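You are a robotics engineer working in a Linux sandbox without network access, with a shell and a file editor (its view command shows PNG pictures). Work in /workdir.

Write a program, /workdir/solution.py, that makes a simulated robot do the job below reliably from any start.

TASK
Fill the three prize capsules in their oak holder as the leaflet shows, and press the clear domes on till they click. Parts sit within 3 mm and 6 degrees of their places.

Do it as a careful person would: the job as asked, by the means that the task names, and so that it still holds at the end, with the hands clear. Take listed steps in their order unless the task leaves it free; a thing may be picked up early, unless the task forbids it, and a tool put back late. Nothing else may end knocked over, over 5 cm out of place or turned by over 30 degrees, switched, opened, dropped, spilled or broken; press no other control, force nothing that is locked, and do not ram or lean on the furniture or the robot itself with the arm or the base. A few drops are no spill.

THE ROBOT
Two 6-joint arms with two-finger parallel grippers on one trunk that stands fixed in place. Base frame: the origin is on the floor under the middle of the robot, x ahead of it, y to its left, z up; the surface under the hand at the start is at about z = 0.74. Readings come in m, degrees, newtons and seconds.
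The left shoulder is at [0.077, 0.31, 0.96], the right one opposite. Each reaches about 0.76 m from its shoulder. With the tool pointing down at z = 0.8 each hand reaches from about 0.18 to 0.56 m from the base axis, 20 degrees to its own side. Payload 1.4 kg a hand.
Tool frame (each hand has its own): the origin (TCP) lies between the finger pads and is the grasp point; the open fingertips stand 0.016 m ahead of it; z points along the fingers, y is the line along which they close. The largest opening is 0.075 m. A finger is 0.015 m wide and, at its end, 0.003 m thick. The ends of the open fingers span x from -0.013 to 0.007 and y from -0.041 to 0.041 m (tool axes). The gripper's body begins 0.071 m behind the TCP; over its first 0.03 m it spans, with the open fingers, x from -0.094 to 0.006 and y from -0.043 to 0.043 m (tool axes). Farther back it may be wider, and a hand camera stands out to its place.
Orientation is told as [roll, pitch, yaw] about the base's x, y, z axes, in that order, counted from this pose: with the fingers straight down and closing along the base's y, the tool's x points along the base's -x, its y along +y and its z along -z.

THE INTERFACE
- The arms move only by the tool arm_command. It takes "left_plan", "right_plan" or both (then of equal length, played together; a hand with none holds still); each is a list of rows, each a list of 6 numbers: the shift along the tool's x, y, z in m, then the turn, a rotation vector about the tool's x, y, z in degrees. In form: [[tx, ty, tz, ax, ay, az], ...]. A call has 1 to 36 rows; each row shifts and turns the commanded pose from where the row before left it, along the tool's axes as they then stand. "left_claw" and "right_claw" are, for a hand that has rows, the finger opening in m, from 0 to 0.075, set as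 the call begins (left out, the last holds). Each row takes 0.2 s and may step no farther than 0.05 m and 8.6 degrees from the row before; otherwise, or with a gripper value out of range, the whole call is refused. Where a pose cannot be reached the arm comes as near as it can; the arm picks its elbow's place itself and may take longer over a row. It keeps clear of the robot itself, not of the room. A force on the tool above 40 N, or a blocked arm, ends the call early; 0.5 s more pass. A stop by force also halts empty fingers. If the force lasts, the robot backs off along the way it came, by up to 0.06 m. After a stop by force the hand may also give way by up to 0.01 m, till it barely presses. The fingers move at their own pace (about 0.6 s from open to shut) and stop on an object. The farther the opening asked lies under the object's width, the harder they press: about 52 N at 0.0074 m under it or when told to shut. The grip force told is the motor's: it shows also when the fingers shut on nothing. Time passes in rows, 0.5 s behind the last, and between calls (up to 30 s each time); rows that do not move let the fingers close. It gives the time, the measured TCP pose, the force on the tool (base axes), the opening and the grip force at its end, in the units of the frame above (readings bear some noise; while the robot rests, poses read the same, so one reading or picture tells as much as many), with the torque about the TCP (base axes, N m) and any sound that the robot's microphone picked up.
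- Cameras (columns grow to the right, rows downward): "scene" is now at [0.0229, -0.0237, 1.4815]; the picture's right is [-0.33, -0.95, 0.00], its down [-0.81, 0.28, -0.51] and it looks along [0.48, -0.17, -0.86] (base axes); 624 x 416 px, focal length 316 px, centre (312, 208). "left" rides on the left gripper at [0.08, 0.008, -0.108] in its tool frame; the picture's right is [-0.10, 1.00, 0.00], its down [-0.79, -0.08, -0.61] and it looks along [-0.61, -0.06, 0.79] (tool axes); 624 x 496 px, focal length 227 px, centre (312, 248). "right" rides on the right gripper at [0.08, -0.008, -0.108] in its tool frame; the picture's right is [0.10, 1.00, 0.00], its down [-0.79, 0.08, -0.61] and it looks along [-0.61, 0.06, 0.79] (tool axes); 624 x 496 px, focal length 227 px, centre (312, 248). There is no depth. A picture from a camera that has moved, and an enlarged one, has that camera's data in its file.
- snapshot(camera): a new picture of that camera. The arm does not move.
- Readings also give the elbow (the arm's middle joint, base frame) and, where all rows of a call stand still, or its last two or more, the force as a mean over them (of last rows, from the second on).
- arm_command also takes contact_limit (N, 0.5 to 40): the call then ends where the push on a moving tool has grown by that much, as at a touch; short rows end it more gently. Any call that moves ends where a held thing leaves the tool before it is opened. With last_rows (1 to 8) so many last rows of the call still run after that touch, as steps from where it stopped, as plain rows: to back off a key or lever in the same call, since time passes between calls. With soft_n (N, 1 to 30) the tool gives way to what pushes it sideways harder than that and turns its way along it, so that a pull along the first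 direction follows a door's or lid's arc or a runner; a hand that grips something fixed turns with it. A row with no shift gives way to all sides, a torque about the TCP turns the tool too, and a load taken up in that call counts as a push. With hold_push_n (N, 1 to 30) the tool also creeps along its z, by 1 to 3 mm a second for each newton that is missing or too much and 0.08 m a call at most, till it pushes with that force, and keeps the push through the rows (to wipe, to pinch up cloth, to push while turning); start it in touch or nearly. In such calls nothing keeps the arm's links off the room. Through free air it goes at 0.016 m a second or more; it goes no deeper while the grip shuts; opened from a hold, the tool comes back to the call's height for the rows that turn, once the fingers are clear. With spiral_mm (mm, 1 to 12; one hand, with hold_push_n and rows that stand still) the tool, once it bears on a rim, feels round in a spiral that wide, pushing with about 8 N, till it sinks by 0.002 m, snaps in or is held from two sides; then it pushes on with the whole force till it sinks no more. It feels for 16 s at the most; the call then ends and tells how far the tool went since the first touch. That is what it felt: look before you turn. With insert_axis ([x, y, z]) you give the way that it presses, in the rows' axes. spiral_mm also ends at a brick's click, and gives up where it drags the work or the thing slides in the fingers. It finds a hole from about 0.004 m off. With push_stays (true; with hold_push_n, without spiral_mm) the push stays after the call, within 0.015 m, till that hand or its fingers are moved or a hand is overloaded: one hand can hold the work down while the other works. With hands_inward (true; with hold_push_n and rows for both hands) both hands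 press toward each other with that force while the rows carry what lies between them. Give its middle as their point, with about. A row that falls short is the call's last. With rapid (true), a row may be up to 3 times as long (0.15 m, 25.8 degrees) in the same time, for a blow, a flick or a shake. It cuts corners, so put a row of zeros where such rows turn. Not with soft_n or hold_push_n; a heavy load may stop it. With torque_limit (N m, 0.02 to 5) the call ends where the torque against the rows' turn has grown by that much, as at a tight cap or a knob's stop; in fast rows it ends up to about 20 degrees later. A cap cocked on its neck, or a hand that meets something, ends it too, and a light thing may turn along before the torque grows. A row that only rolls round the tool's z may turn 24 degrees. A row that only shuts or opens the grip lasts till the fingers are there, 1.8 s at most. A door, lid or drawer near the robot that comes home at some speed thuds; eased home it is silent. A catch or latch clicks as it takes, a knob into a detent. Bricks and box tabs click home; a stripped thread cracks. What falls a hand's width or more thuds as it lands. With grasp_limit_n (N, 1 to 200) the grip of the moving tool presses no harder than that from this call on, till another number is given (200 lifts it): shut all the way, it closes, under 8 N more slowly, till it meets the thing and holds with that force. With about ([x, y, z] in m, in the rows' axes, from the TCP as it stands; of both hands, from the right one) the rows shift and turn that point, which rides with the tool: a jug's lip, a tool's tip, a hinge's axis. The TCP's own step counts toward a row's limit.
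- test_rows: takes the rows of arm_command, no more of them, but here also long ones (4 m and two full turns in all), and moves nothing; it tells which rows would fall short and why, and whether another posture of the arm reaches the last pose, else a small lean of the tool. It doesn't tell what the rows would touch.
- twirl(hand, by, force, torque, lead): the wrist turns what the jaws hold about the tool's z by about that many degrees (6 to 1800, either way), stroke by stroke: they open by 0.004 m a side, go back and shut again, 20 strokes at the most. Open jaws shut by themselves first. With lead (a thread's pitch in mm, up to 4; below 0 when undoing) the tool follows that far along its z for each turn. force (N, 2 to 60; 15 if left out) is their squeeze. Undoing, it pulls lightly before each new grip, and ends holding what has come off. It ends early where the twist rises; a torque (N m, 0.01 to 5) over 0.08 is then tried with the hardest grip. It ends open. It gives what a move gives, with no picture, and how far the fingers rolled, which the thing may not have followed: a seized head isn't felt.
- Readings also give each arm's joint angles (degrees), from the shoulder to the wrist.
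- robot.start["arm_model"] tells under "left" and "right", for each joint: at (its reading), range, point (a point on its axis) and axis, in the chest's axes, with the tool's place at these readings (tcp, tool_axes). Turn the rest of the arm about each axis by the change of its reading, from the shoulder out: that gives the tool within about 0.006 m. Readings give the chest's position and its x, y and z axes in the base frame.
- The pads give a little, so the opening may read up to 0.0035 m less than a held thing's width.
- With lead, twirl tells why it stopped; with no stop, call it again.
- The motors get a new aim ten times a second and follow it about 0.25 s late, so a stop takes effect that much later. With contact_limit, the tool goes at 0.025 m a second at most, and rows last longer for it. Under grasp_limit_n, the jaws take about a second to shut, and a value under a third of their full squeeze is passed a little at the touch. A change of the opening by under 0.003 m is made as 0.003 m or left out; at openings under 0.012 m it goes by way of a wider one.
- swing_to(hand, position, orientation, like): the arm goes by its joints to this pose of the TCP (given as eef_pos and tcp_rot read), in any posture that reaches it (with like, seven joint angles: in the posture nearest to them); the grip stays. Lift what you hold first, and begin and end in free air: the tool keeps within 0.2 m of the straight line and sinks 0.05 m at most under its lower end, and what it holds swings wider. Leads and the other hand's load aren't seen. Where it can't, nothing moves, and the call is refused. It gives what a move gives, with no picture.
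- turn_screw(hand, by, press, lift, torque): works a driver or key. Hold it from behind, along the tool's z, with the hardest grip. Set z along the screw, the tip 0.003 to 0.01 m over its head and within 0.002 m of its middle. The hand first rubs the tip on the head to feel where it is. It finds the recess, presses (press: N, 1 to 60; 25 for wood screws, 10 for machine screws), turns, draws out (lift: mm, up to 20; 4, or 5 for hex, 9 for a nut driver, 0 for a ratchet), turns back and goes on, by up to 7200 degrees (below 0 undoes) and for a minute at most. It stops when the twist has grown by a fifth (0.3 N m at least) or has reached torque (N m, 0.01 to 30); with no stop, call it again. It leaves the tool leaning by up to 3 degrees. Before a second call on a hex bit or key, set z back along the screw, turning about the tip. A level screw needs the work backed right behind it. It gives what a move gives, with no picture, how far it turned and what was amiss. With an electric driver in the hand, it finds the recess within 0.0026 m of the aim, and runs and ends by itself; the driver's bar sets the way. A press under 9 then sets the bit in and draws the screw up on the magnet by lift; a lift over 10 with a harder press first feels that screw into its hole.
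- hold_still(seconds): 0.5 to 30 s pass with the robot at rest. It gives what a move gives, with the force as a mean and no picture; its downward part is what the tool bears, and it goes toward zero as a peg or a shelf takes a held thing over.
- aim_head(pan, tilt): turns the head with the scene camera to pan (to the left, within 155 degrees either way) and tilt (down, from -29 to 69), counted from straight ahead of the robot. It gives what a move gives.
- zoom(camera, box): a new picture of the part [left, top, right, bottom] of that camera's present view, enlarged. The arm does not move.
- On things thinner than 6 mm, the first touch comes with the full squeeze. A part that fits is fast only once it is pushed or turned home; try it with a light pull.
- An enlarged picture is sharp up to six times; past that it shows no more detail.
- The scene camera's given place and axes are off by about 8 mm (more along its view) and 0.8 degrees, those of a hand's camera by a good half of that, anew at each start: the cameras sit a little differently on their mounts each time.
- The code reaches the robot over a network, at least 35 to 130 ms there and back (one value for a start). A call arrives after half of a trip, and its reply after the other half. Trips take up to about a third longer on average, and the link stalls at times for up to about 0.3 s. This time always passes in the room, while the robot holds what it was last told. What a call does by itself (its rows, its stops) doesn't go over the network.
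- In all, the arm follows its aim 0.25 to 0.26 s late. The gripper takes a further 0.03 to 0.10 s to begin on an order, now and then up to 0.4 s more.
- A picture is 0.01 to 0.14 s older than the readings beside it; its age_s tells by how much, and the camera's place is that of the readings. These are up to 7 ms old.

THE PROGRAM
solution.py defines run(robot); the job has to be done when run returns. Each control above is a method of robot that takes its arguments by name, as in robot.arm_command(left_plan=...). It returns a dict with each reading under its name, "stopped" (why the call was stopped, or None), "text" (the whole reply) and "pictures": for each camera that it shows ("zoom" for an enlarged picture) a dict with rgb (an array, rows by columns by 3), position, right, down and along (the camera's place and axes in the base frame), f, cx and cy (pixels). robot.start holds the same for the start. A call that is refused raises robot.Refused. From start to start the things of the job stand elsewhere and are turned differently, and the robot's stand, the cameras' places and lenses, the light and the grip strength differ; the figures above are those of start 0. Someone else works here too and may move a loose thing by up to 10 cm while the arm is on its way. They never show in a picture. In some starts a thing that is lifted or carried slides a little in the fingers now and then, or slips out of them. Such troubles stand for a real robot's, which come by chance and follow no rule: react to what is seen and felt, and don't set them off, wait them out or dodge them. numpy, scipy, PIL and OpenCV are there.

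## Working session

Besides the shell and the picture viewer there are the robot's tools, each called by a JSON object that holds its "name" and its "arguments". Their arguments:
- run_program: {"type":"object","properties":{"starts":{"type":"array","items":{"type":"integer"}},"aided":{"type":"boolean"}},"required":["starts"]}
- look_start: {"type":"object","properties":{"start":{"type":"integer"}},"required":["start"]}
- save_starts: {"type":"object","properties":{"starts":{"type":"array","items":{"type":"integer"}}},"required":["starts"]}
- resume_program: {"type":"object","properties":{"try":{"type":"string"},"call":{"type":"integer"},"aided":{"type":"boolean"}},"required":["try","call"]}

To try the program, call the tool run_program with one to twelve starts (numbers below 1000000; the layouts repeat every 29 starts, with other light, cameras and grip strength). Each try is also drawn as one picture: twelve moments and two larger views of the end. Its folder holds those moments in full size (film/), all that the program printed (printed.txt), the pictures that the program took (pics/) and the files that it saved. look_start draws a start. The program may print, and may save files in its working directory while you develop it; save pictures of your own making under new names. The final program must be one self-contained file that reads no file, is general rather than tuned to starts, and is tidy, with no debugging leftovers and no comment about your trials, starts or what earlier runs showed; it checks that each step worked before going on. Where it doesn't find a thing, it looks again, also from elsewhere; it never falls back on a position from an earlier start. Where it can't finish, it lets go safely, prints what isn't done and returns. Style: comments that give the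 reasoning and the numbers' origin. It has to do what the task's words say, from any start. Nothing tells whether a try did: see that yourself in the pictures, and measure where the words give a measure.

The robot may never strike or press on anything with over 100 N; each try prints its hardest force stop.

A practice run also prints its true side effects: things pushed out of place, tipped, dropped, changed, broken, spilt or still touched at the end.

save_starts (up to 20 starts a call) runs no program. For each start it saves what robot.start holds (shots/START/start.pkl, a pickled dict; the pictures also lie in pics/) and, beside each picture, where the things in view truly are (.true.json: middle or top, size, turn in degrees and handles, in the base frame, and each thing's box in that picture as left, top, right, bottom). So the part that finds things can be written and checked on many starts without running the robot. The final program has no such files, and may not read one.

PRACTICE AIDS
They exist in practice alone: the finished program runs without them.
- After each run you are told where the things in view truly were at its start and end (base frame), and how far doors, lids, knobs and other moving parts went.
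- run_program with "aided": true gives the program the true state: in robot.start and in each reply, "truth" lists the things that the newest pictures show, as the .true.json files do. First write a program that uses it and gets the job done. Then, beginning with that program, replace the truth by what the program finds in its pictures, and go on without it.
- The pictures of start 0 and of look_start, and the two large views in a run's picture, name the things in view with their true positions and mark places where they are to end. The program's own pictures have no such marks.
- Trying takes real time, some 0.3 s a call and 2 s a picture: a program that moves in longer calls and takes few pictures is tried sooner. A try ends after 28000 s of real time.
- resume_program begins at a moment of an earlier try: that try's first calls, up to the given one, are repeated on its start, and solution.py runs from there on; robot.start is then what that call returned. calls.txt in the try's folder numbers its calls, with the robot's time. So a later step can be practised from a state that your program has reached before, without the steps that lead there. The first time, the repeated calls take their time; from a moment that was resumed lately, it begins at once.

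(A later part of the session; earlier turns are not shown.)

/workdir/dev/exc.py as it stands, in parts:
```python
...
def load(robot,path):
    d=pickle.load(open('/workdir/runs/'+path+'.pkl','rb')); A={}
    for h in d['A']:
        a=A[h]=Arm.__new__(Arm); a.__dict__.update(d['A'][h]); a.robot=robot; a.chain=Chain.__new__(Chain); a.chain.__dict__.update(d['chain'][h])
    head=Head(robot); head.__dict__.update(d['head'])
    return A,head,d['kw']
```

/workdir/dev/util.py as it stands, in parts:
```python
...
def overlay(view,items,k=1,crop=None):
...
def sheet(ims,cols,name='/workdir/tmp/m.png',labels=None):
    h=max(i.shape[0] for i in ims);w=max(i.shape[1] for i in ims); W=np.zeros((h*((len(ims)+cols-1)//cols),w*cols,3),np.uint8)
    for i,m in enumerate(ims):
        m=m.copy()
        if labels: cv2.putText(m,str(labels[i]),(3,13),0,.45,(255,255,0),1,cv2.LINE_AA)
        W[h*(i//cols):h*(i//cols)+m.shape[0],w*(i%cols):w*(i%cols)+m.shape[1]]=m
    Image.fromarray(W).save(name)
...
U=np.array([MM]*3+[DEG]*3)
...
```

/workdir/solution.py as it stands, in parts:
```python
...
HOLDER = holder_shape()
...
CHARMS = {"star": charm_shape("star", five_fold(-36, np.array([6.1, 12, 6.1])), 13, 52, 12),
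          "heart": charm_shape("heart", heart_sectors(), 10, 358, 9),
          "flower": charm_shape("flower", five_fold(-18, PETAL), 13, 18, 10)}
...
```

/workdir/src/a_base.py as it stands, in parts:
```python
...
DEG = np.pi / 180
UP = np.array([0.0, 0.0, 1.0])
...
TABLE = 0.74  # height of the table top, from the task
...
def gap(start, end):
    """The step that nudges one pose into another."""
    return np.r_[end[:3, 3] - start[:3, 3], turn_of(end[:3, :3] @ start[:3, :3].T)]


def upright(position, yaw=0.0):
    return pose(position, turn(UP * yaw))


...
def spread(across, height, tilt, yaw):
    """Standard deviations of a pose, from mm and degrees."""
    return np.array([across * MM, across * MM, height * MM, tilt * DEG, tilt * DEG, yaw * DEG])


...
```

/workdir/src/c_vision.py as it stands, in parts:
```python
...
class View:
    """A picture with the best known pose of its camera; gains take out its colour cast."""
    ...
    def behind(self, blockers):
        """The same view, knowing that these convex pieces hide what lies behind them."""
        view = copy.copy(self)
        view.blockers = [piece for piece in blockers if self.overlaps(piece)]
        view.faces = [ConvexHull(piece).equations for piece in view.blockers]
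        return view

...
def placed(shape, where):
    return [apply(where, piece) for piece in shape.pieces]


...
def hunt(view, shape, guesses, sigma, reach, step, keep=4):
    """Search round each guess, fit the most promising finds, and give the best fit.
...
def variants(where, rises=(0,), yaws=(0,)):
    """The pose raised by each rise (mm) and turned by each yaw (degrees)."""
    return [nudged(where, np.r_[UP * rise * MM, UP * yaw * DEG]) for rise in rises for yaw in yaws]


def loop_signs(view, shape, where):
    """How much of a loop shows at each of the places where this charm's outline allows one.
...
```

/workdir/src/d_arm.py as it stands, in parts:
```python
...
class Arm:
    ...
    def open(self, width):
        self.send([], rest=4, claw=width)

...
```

```bash
cd /workdir && cat dev/exc.py dev/ex7.py; ls runs | tail -30; cat t30.py
```

```text
import pickle,time
U=np.array([MM]*3+[DEG]*3)
np.set_printoptions(linewidth=200,suppress=True,precision=1)
LOG=[]
def grip_of(lean,tip,touch):
    axes=hand_axes(0,lean); near,far=np.array([[6,0,16.5],[-5,0,16.5]])*MM@axes.T
    z=tip-min(near[2],far[2])
    mid=(near[0]-(touch-z-near[2])*np.tan(lean)+far[0]+(touch-z-far[2])*np.tan(42*DEG-lean))/2
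    return pose([-mid,0,z],axes)
def truth(robot,name,near):
    r=robot.snapshot(camera='scene'); T=[t for t in r['truth'] if name in t['name']]
    return min(T,key=lambda t:np.linalg.norm(np.array(t['centre'][:2])-near[:2])) if T else None
def show(robot,name,near):
    t=truth(robot,name,np.array(near)); print('   TRUTH',t and (t['name'],t['centre'],t['yaw'],t['tilt'],t['foot_top_z']))
def st(a,tag):
    r=a.reply; h=a.side; extra=[l for l in r['text'].split('\n') if not l.startswith(('t:','left','right','chest','head'))]
    print(tag,a.tool[:3,3]*1000,'F',r[h+'_force'],'w',r[h+'_grip_width'],r[h+'_finger_force'],extra if extra else '')
def measure(a,shape,guess,sigma,reach,bl=(),tag='',rises=(-3,0,3),yaws=(0,)):
    z=a.picture(around(shape,guess,reach+.004)); v=View(z,a.camera,a.gains)
    f=hunt(v,shape,variants(guess,rises,yaws),sigma,reach,.001 if reach<.015 else .002,bl)[0]
    print('   see',tag,shape.name,round(f.support,2),f.count,gap(guess,f.where)/U); LOG.append((tag,shape.name,z,a.camera,a.gains,f.where,bl,a.tool,guess))
    return f
def level(w): return upright(w[:3,3],yaw_of(w))
def lower(a,target,stages):
    for dz in stages:
        a.line(shifted(target,UP*dz*MM),pace=.006); 
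    a.settle(target); print('   lowered miss',gap(a.tool,target)/U)
def pick(a,shape,where,grip,opening,force=25):
    a.sweep(shifted(where@grip,UP*.06),claw=opening); a.settle(shifted(where@grip,UP*.035),.002)
    f=measure(a,shape,where,spread(15,2,.5,.1 if shape.name not in CHARMS else 6),.012,tag='hover',yaws=(0,) if shape.name not in CHARMS else (-6,0,6))
    target=level(f.where)@grip
    lower(a,target,(25,10,3,0)); a.rest(6,claw=0,grasp_limit_n=force); st(a,'closed')
    a.line(shifted(a.tool,UP*.045),pace=.01); st(a,'lifted')
    return inverse(a.tool)@measure(a,shape,a.tool@inverse(grip),spread(3,3,4,4),.005,tag='held').where
def start(robot,sides):
    A={h:Arm(robot,h) for h in('left','right')}
    for a in A.values(): a.park()
    head=Head(robot); head.aim(0,58)
    for h in sides:
        A[h].calibrate(head.holder); print(A[h].errors[6:12]/DEG,A[h].errors[18:]/U)
        if h!=sides[-1]: A[h].park()
    return A,head
def aimed(a,shape,held,H,local,hover,bl=()):
    tgt=H@local@inverse(held)
    a.sweep(shifted(tgt,UP*(hover+.02))); a.settle(shifted(tgt,UP*hover),.001)
    f=measure(a,shape,a.tool@held,spread(3,3,4,4),.004,tag='held2'); held=inverse(a.tool)@f.where
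    g=measure(a,HOLDER,H,spread(5,5,1,1),.005,a.blockers()+placed(shape,f.where)+list(bl),tag='holder')
    return g.where@local@inverse(held)
def push(a,n,rows=5,**kw):
    down=a.tool[:3,:3].T@-UP
    a.send(np.zeros((rows,6)),hold_push_n=n,insert_axis=[float(x) for x in down],**kw); st(a,'push %s'%n)
SEAT=HOLDER_HEIGHT-HOLE_DEPTH
def save(name,A,head,**kw):
    d={'A':{h:{k:v for k,v in a.__dict__.items() if k not in('robot','chain')} for h,a in A.items()},'chain':{h:a.chain.__dict__ for h,a in A.items()},'head':{k:v for k,v in head.__dict__.items() if k!='robot'},'kw':kw}
    pickle.dump(d,open(name+'.pkl','wb')); print('CHECKPOINT',name,max(a.reply['t'] for a in A.values()))
def load(robot,path):
    d=pickle.load(open('/workdir/runs/'+path+'.pkl','rb')); A={}
    for h in d['A']:
        a=A[h]=Arm.__new__(Arm); a.__dict__.update(d['A'][h]); a.robot=robot; a.chain=Chain.__new__(Chain); a.chain.__dict__.update(d['chain'][h])
    head=Head(robot); head.__dict__.update(d['head'])
    return A,head,d['kw']
def run(robot):
  try:
    A,head,kw=load(robot,'015_start0/c4'); a=A['right']; a.rest(); H=head.holder; tgt,held=kw['tgt'],kw['held']; cup=CUPS['green']; hole=H[:3,3]
    goal=shifted(tgt,np.array([-1.3,-.2,2.5])*MM); a.line(goal,pace=.003); a.settle(goal,.001); st(a,'down')
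    a.rest(6,claw=0,grasp_limit_n=40); st(a,'gripped'); show(robot,'dome',hole)
    K=np.array([100,100,100,30,30,30.]); q0=a.joints.copy(); cmd=np.zeros(6); D=[]
    arm=(tgt@held)[:3,3]-tgt[:3,3]
    for f in (2,4,6,8,10,12,14,16,18,20,22,24,26,28,30,20,10,4,0,0):
        J=a.chain.forward(a.joints[None])[1][0]
        W=-np.r_[a.reply['right_force'],a.reply['right_wrist_torque']]; F=-UP*f; want=np.r_[F,np.cross(arm,F)]
        dq=J.T@(want-W)/K*.8; T0,T1=a.chain.forward(np.array([q0+cmd,q0+cmd+dq]))[0]; cmd+=dq
        n=int(np.linalg.norm(gap(T0,T1)[:3])/.004)+1; P=[nudged(T0,gap(T0,T1)*k/n) for k in range(n+1)]
        rows=[np.r_[(s:=inverse(p)@q)[:3,3],np.degrees(turn_of(s[:3,:3]))] for p,q in zip(P,P[1:])]
        a.send(rows+[np.zeros(6)]*2); st(a,'f%d'%f)
        W=-np.r_[a.reply['right_force'],a.reply['right_wrist_torque']]
        D.append((q0+cmd-a.joints,J.T@W)); print('      lag',D[-1][0]/DEG,'tau',D[-1][1],'M',a.reply['right_wrist_torque'],'dq',(a.joints-q0)/DEG)
        if f in(14,30): show(robot,'dome',hole)
    print({k:v for k,v in a.reply.items() if k not in('pictures','truth','text')})
    a.rest(4,claw=.06); st(a,'open'); a.line(shifted(a.tool,UP*.03)); show(robot,'dome',hole); show(robot,'cup',hole)
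    pickle.dump(D,open('k.pkl','wb'))
  finally: pickle.dump(LOG,open('log.pkl','wb'))
002_start1
004_start0
005_start0
006_start0
007_start28
008_start29
008_start30
008_start31
008_start32
008_start33
008_start34
008_start35
008_start36
008_start37
008_start38
008_start39
008_start40
009_start0
009_start1
009_start2
010_start0
010_start1
011_start0
012_start0
013_start0
014_start0
014_start1
015_start0
016_start0
exec(open('dev/util.py').read())
TC=pickle.load(open('tmp/scenetrue.pkl','rb')); ims=[]
for s in range(29,41):
    L=pickle.load(open(f'runs/008_start{s}/log.pkl','rb')); H,C,G,T=TC[s]; t0=time.time()
    v=View(stitched(L['tiles']),C,G); vb=v.behind(placed(HOLDER,H)); things=[]; out=[]
    ground=np.float32(np.maximum(bare_table(v),1-v.uncovered(placed(HOLDER,H))))
    def on(sh,w): return sample(ground,v.project(apply(w,ring(sh.radius+.012,sh.height/2)))[None]).mean()
    def who(w):
        t=min(T,key=lambda t:np.linalg.norm(np.array(t['centre'][:2])-w[:2,3])); return t['name'].split()[1][:4] if np.linalg.norm(np.array(t['centre'][:2])-w[:2,3])<.015 else '?'
    for sh in [CUPS['green'],*CHARMS.values()]:
        f=find_coloured(vb,sh,H); out.append(sh.name[:5]+' '+' '.join(f"{sc:.2f}/{who(w)}/{on(sh,w):.1f}/h{np.median((v.hue[v.uncovered(placed(sh,w))==0]+60)%360-60):.0f}" for sc,w in f[:2]))
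    D=[(sc,w) for sc,w in find_clear(vb,DOME,((.22,-.55),(.72,.55))) if chroma_within(v,DOME,w)<.2 and on(DOME,w)>.6]
    o=[]
    for sc,w in D[:6]:
        g=upright(v.on_level(v.project(w[:3,3]+UP*.012),TABLE+.076)-UP*.076); ts,tw=search(vb,TUBE,g,.008,.001)
        f=fit(vb,DOME,w,spread(3,.5,.3,.1),.002); f2=fit(vb,TUBE,tw,spread(3,.5,.3,.1),.002)
        o.append(f"{who(w)} {sc:.2f} {f.support:.2f} T {ts:.2f} {f2.support:.2f}")
    print(s,' | '.join(out)); print('     ',' | '.join(o))
```

View /workdir/start0/pics/000_scene.png

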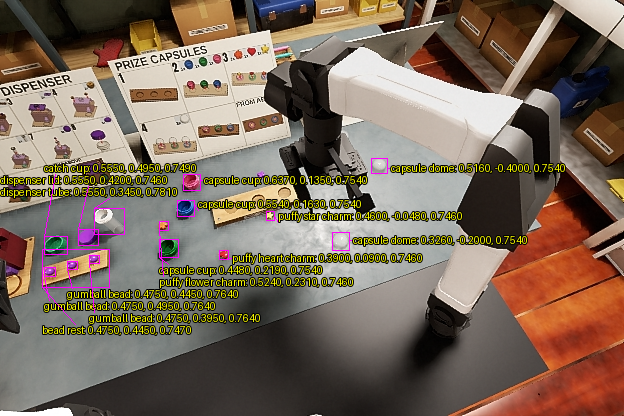

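```bash
cd /workdir && cat > t32.py <<'E'
exec(open('dev/util.py').read())
L=pickle.load(open('runs/008_start29/log.pkl','rb'))
print({k:(type(v),len(v) if hasattr(v,'__len__') else '') for k,v in L.items()})
c=L['close']; print([ (x[0] if isinstance(x,tuple) else x) for x in c][:12] if not isinstance(c,dict) else c.keys())
TC=pickle.load(open('tmp/scenetrue.pkl','rb')); print(TC[29][3][0])
import os; print(os.listdir('runs/007_start28')[:20])
E
python3 t32.py | cut -c1-1500
```

```text
{'wide': (<class 'dict'>, 9), 'truth': (<class 'list'>, 16), 'tiles': (<class 'list'>, 2), 'close': (<class 'list'>, 6), 'holder': (<class 'dict'>, 9)}
[{'name': 'puffy star charm', 'centre': [0.46, -0.048, 0.746], 'size': [0.023, 0.022, 0.012], 'yaw': -119.0, 'tilt': 0, 'foot_top_z': [0.74, 0.752]}, {'name': 'puffy heart charm', 'centre': [0.39, 0.09, 0.746], 'size': [0.023, 0.023, 0.012], 'yaw': 45.0, 'tilt': 0, 'foot_top_z': [0.74, 0.752]}, {'name': 'puffy flower charm', 'centre': [0.524, 0.231, 0.746], 'size': [0.023, 0.023, 0.012], 'yaw': -58.0, 'tilt': 0, 'foot_top_z': [0.74, 0.752]}, {'name': 'capsule dome', 'centre': [0.516, -0.4, 0.754], 'size': [0.044, 0.044, 0.028], 'yaw': -139.0, 'tilt': 0, 'foot_top_z': [0.74, 0.768]}, {'name': 'capsule dome', 'centre': [0.659, -0.34, 0.754], 'size': [0.044, 0.044, 0.028], 'yaw': -102.0, 'tilt': 0, 'foot_top_z': [0.74, 0.768]}, {'name': 'capsule dome', 'centre': [0.326, -0.2, 0.754], 'size': [0.044, 0.044, 0.028], 'yaw': -52.0, 'tilt': 0, 'foot_top_z': [0.74, 0.768]}]
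{'name': 'capsule cup', 'centre': [0.637, 0.135, 0.754], 'size': [0.044, 0.044, 0.028], 'yaw': -1.0, 'tilt': 0, 'foot_top_z': [0.74, 0.768]}
['film', 'calls.txt', 'solution.py', 'printed.txt', 'pics', 'log.pkl', 'film.png']
```

```bash
cd /workdir && cat > t32.py <<'E'
exec(open('dev/util.py').read())
TC=pickle.load(open('tmp/scenetrue.pkl','rb')); ims=[];lab=[]
for s in range(29,41):
    L=pickle.load(open(f'runs/008_start{s}/log.pkl','rb')); H,C,G,T=TC[s]
    for t,pic in L['close'][:3]:
        name=t['name'].split()[1]; sh=CHARMS[name]
        v=View(pic,C,G).behind(placed(HOLDER,H)); true=upright([*t['centre'][:2],TABLE],(t['yaw']+90)*DEG)
        f=hunt(v,sh,variants(true,yaws=(-4,4)),spread(3,.3,.3,10),.004,.001)
        sg=loop_signs(v,sh,f.where) if sh.folds>1 else []
        print(s,name,round(f.support,2),round(f.visible,2),gap(true,f.where)[[0,1,5]]/U[[0,1,5]],np.round(sg,2), '' if sh.folds==1 or np.argmax(sg)==0 else 'WRONG')
        if sh.folds>1 or s<35: ims.append(overlay(v,[],2,(true[:3,3]+UP*.006,180))); lab.append(f'{s} {t["yaw"]+90}')
sheet(ims,6,labels=lab)
E
python3 t32.py
```

```text
29 star 0.91 1.0 [-1.83  1.02 -0.46] [0.68 0.07 0.03 0.06 0.02] 
29 heart 0.88 1.0 [0.41 0.26 1.26] [] 
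29 flower 0.89 1.0 [ 0.74 -1.3  -0.96] [0.17 0.01 0.03 0.01 0.01] 
30 star 0.98 1.0 [ 1.09 -1.    0.52] [1.15 0.06 0.1  0.07 0.07] 
30 heart 0.82 1.0 [ 1.08  0.69 -3.13] [] 
30 flower 0.93 1.0 [0.92 0.14 0.31] [0.29 0.09 0.05 0.03 0.08] 
31 heart 0.68 1.0 [-0.69 -0.18  0.8 ] [] 
31 flower 0.65 1.0 [-1.11 -0.6  -0.67] [0.64 0.03 0.04 0.09 0.03] Traceback (most recent call last):
  File "/workdir/t32.py", line 6, in <module>
    name=t['name'].split()[1]; sh=CHARMS[name]
                                  ~~~~~~^^^^^^
KeyError: 'dome'
```

View /workdir/tmp/m.png

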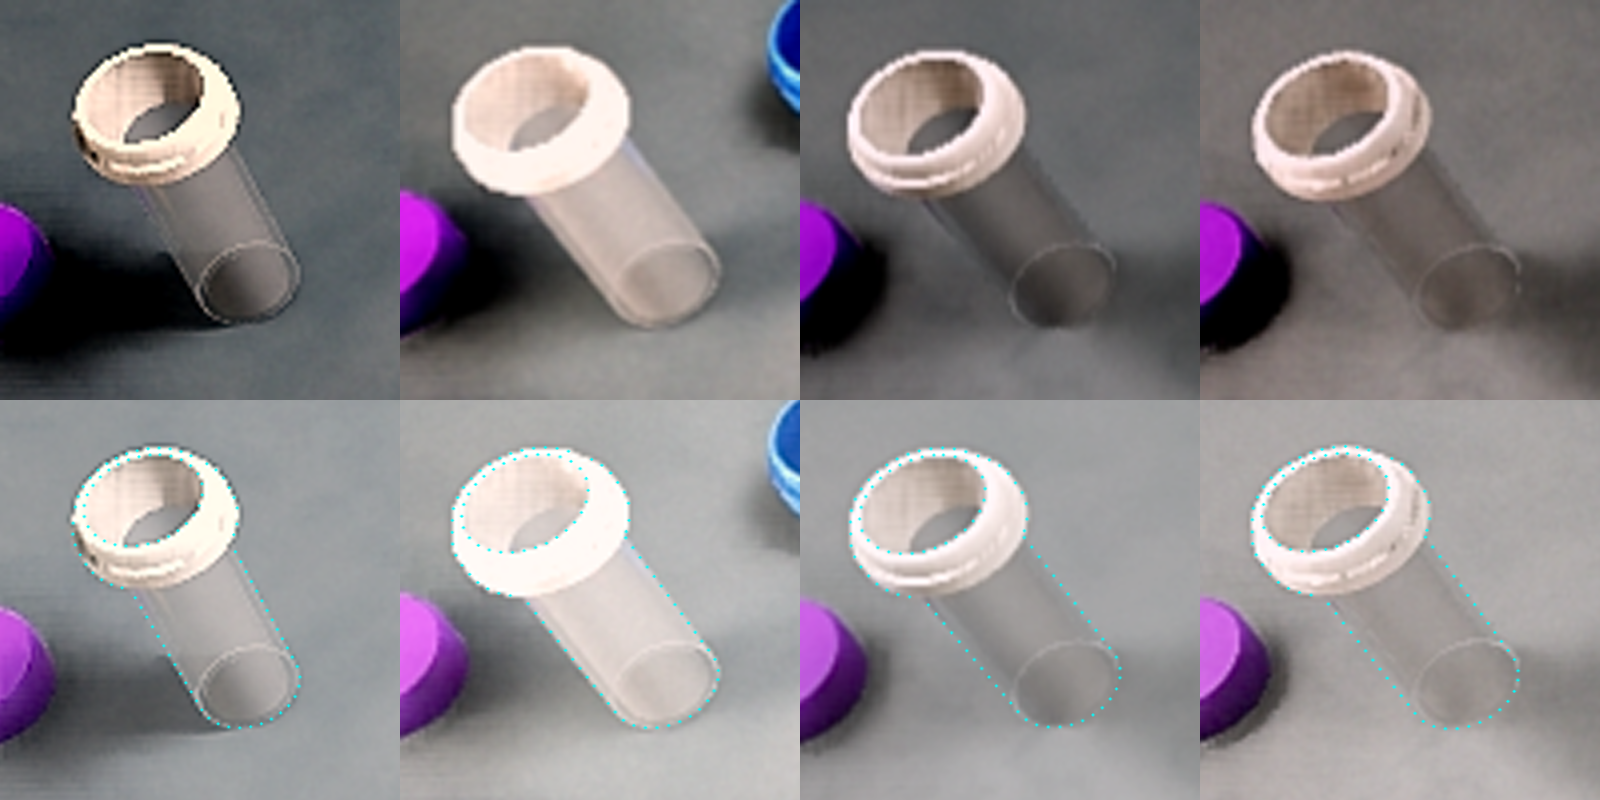

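```bash
cd /workdir && sed -i "s/for t,pic in L\['close'\]\[:3\]:/for t,pic in [c for c in L['close'] if c[0]['name'].split()[1] in CHARMS]:/" t32.py && python3 t32.py
```

```text
29 star 0.91 1.0 [-1.83  1.02 -0.46] [0.68 0.07 0.03 0.06 0.02] 
29 heart 0.88 1.0 [0.41 0.26 1.26] [] 
29 flower 0.89 1.0 [ 0.74 -1.3  -0.96] [0.17 0.01 0.03 0.01 0.01] 
30 star 0.98 1.0 [ 1.09 -1.    0.52] [1.15 0.06 0.1  0.07 0.07] 
30 heart 0.82 1.0 [ 1.08  0.69 -3.13] [] 
30 flower 0.93 1.0 [0.92 0.14 0.31] [0.29 0.09 0.05 0.03 0.08] 
31 heart 0.68 1.0 [-0.69 -0.18  0.8 ] [] 
31 flower 0.65 1.0 [-1.11 -0.6  -0.67] [0.64 0.03 0.04 0.09 0.03] 
32 star 0.97 1.0 [ 1.69 -0.22 -0.07] [0.64 0.07 0.03 0.04 0.05] 
32 heart 0.76 1.0 [0.08 1.04 0.89] [] 
32 flower 0.86 1.0 [ 0.98  1.21 -0.03] [0.7  0.04 0.03 0.02 0.02] 
33 star 0.99 0.55 [ 0.22  0.91 -0.09] [0.24 0.02 0.01 0.   0.  ] 
33 heart 0.87 0.8 [-0.23 -0.59  1.74] [] 
33 flower 0.84 1.0 [-0.23 -0.84  0.57] [0.09 0.02 0.06 0.01 0.02] 
34 star 0.94 1.0 [-0.01 -0.12 -0.6 ] [0.43 0.01 0.21 0.03 0.06] 
34 heart 0.98 1.0 [ 0.48 -0.09 -1.35] [] 
35 star 0.92 1.0 [-1.4  -1.6  -0.34] [0.49 0.09 0.15 0.02 0.03] 
35 heart 0.86 1.0 [-1.9  -0.3   0.28] [] 
35 flower 0.91 1.0 [ 1.9  -0.9   0.59] [1.06 0.17 0.03 0.03 0.04] 
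36 star 0.96 1.0 [ 6.43 -4.51  0.62] [0.82 0.03 0.02 0.02 0.02] 
36 heart 0.75 1.0 [0.83 1.05 0.97] [] 
36 flower 0.96 1.0 [ 3.42 -2.97 -0.35] [0.62 0.03 0.09 0.03 0.02] 
37 star 0.96 1.0 [-0.29 -0.62  0.3 ] [0.46 0.02 0.08 0.03 0.11] 
37 heart 0.85 1.0 [-0.07  0.88 -0.11] [] 
37 flower 0.98 1.0 [ 0.55  0.02 -0.62] [0.18 0.11 0.24 0.04 0.06] WRONG
38 star 0.96 1.0 [-0.24 -0.61 -0.65] [0.6  0.17 0.03 0.04 0.05] 
38 heart 0.79 1.0 [-0.58  0.68 -0.49] [] 
38 flower 0.91 1.0 [-1.4   1.13 -0.93] [0.45 0.05 0.04 0.09 0.18] 
39 star 0.99 1.0 [-0.31  0.39 -0.18] [0.92 0.08 0.25 0.04 0.05] 
39 heart 0.96 1.0 [-1.21 -1.3  -2.96] [] 
39 flower 0.86 1.0 [-0.35 -0.12 -0.4 ] [0.55 0.03 0.15 0.24 0.05] 
40 star 0.92 1.0 [-1.32 -0.17  0.45] [0.8  0.03 0.03 0.02 0.03] 
40 heart 0.9 1.0 [-0.15  0.78 -0.9 ] [] 
40 flower 0.89 1.0 [-0.42 -0.01  0.57] [0.41 0.02 0.02 0.01 0.04] 
```

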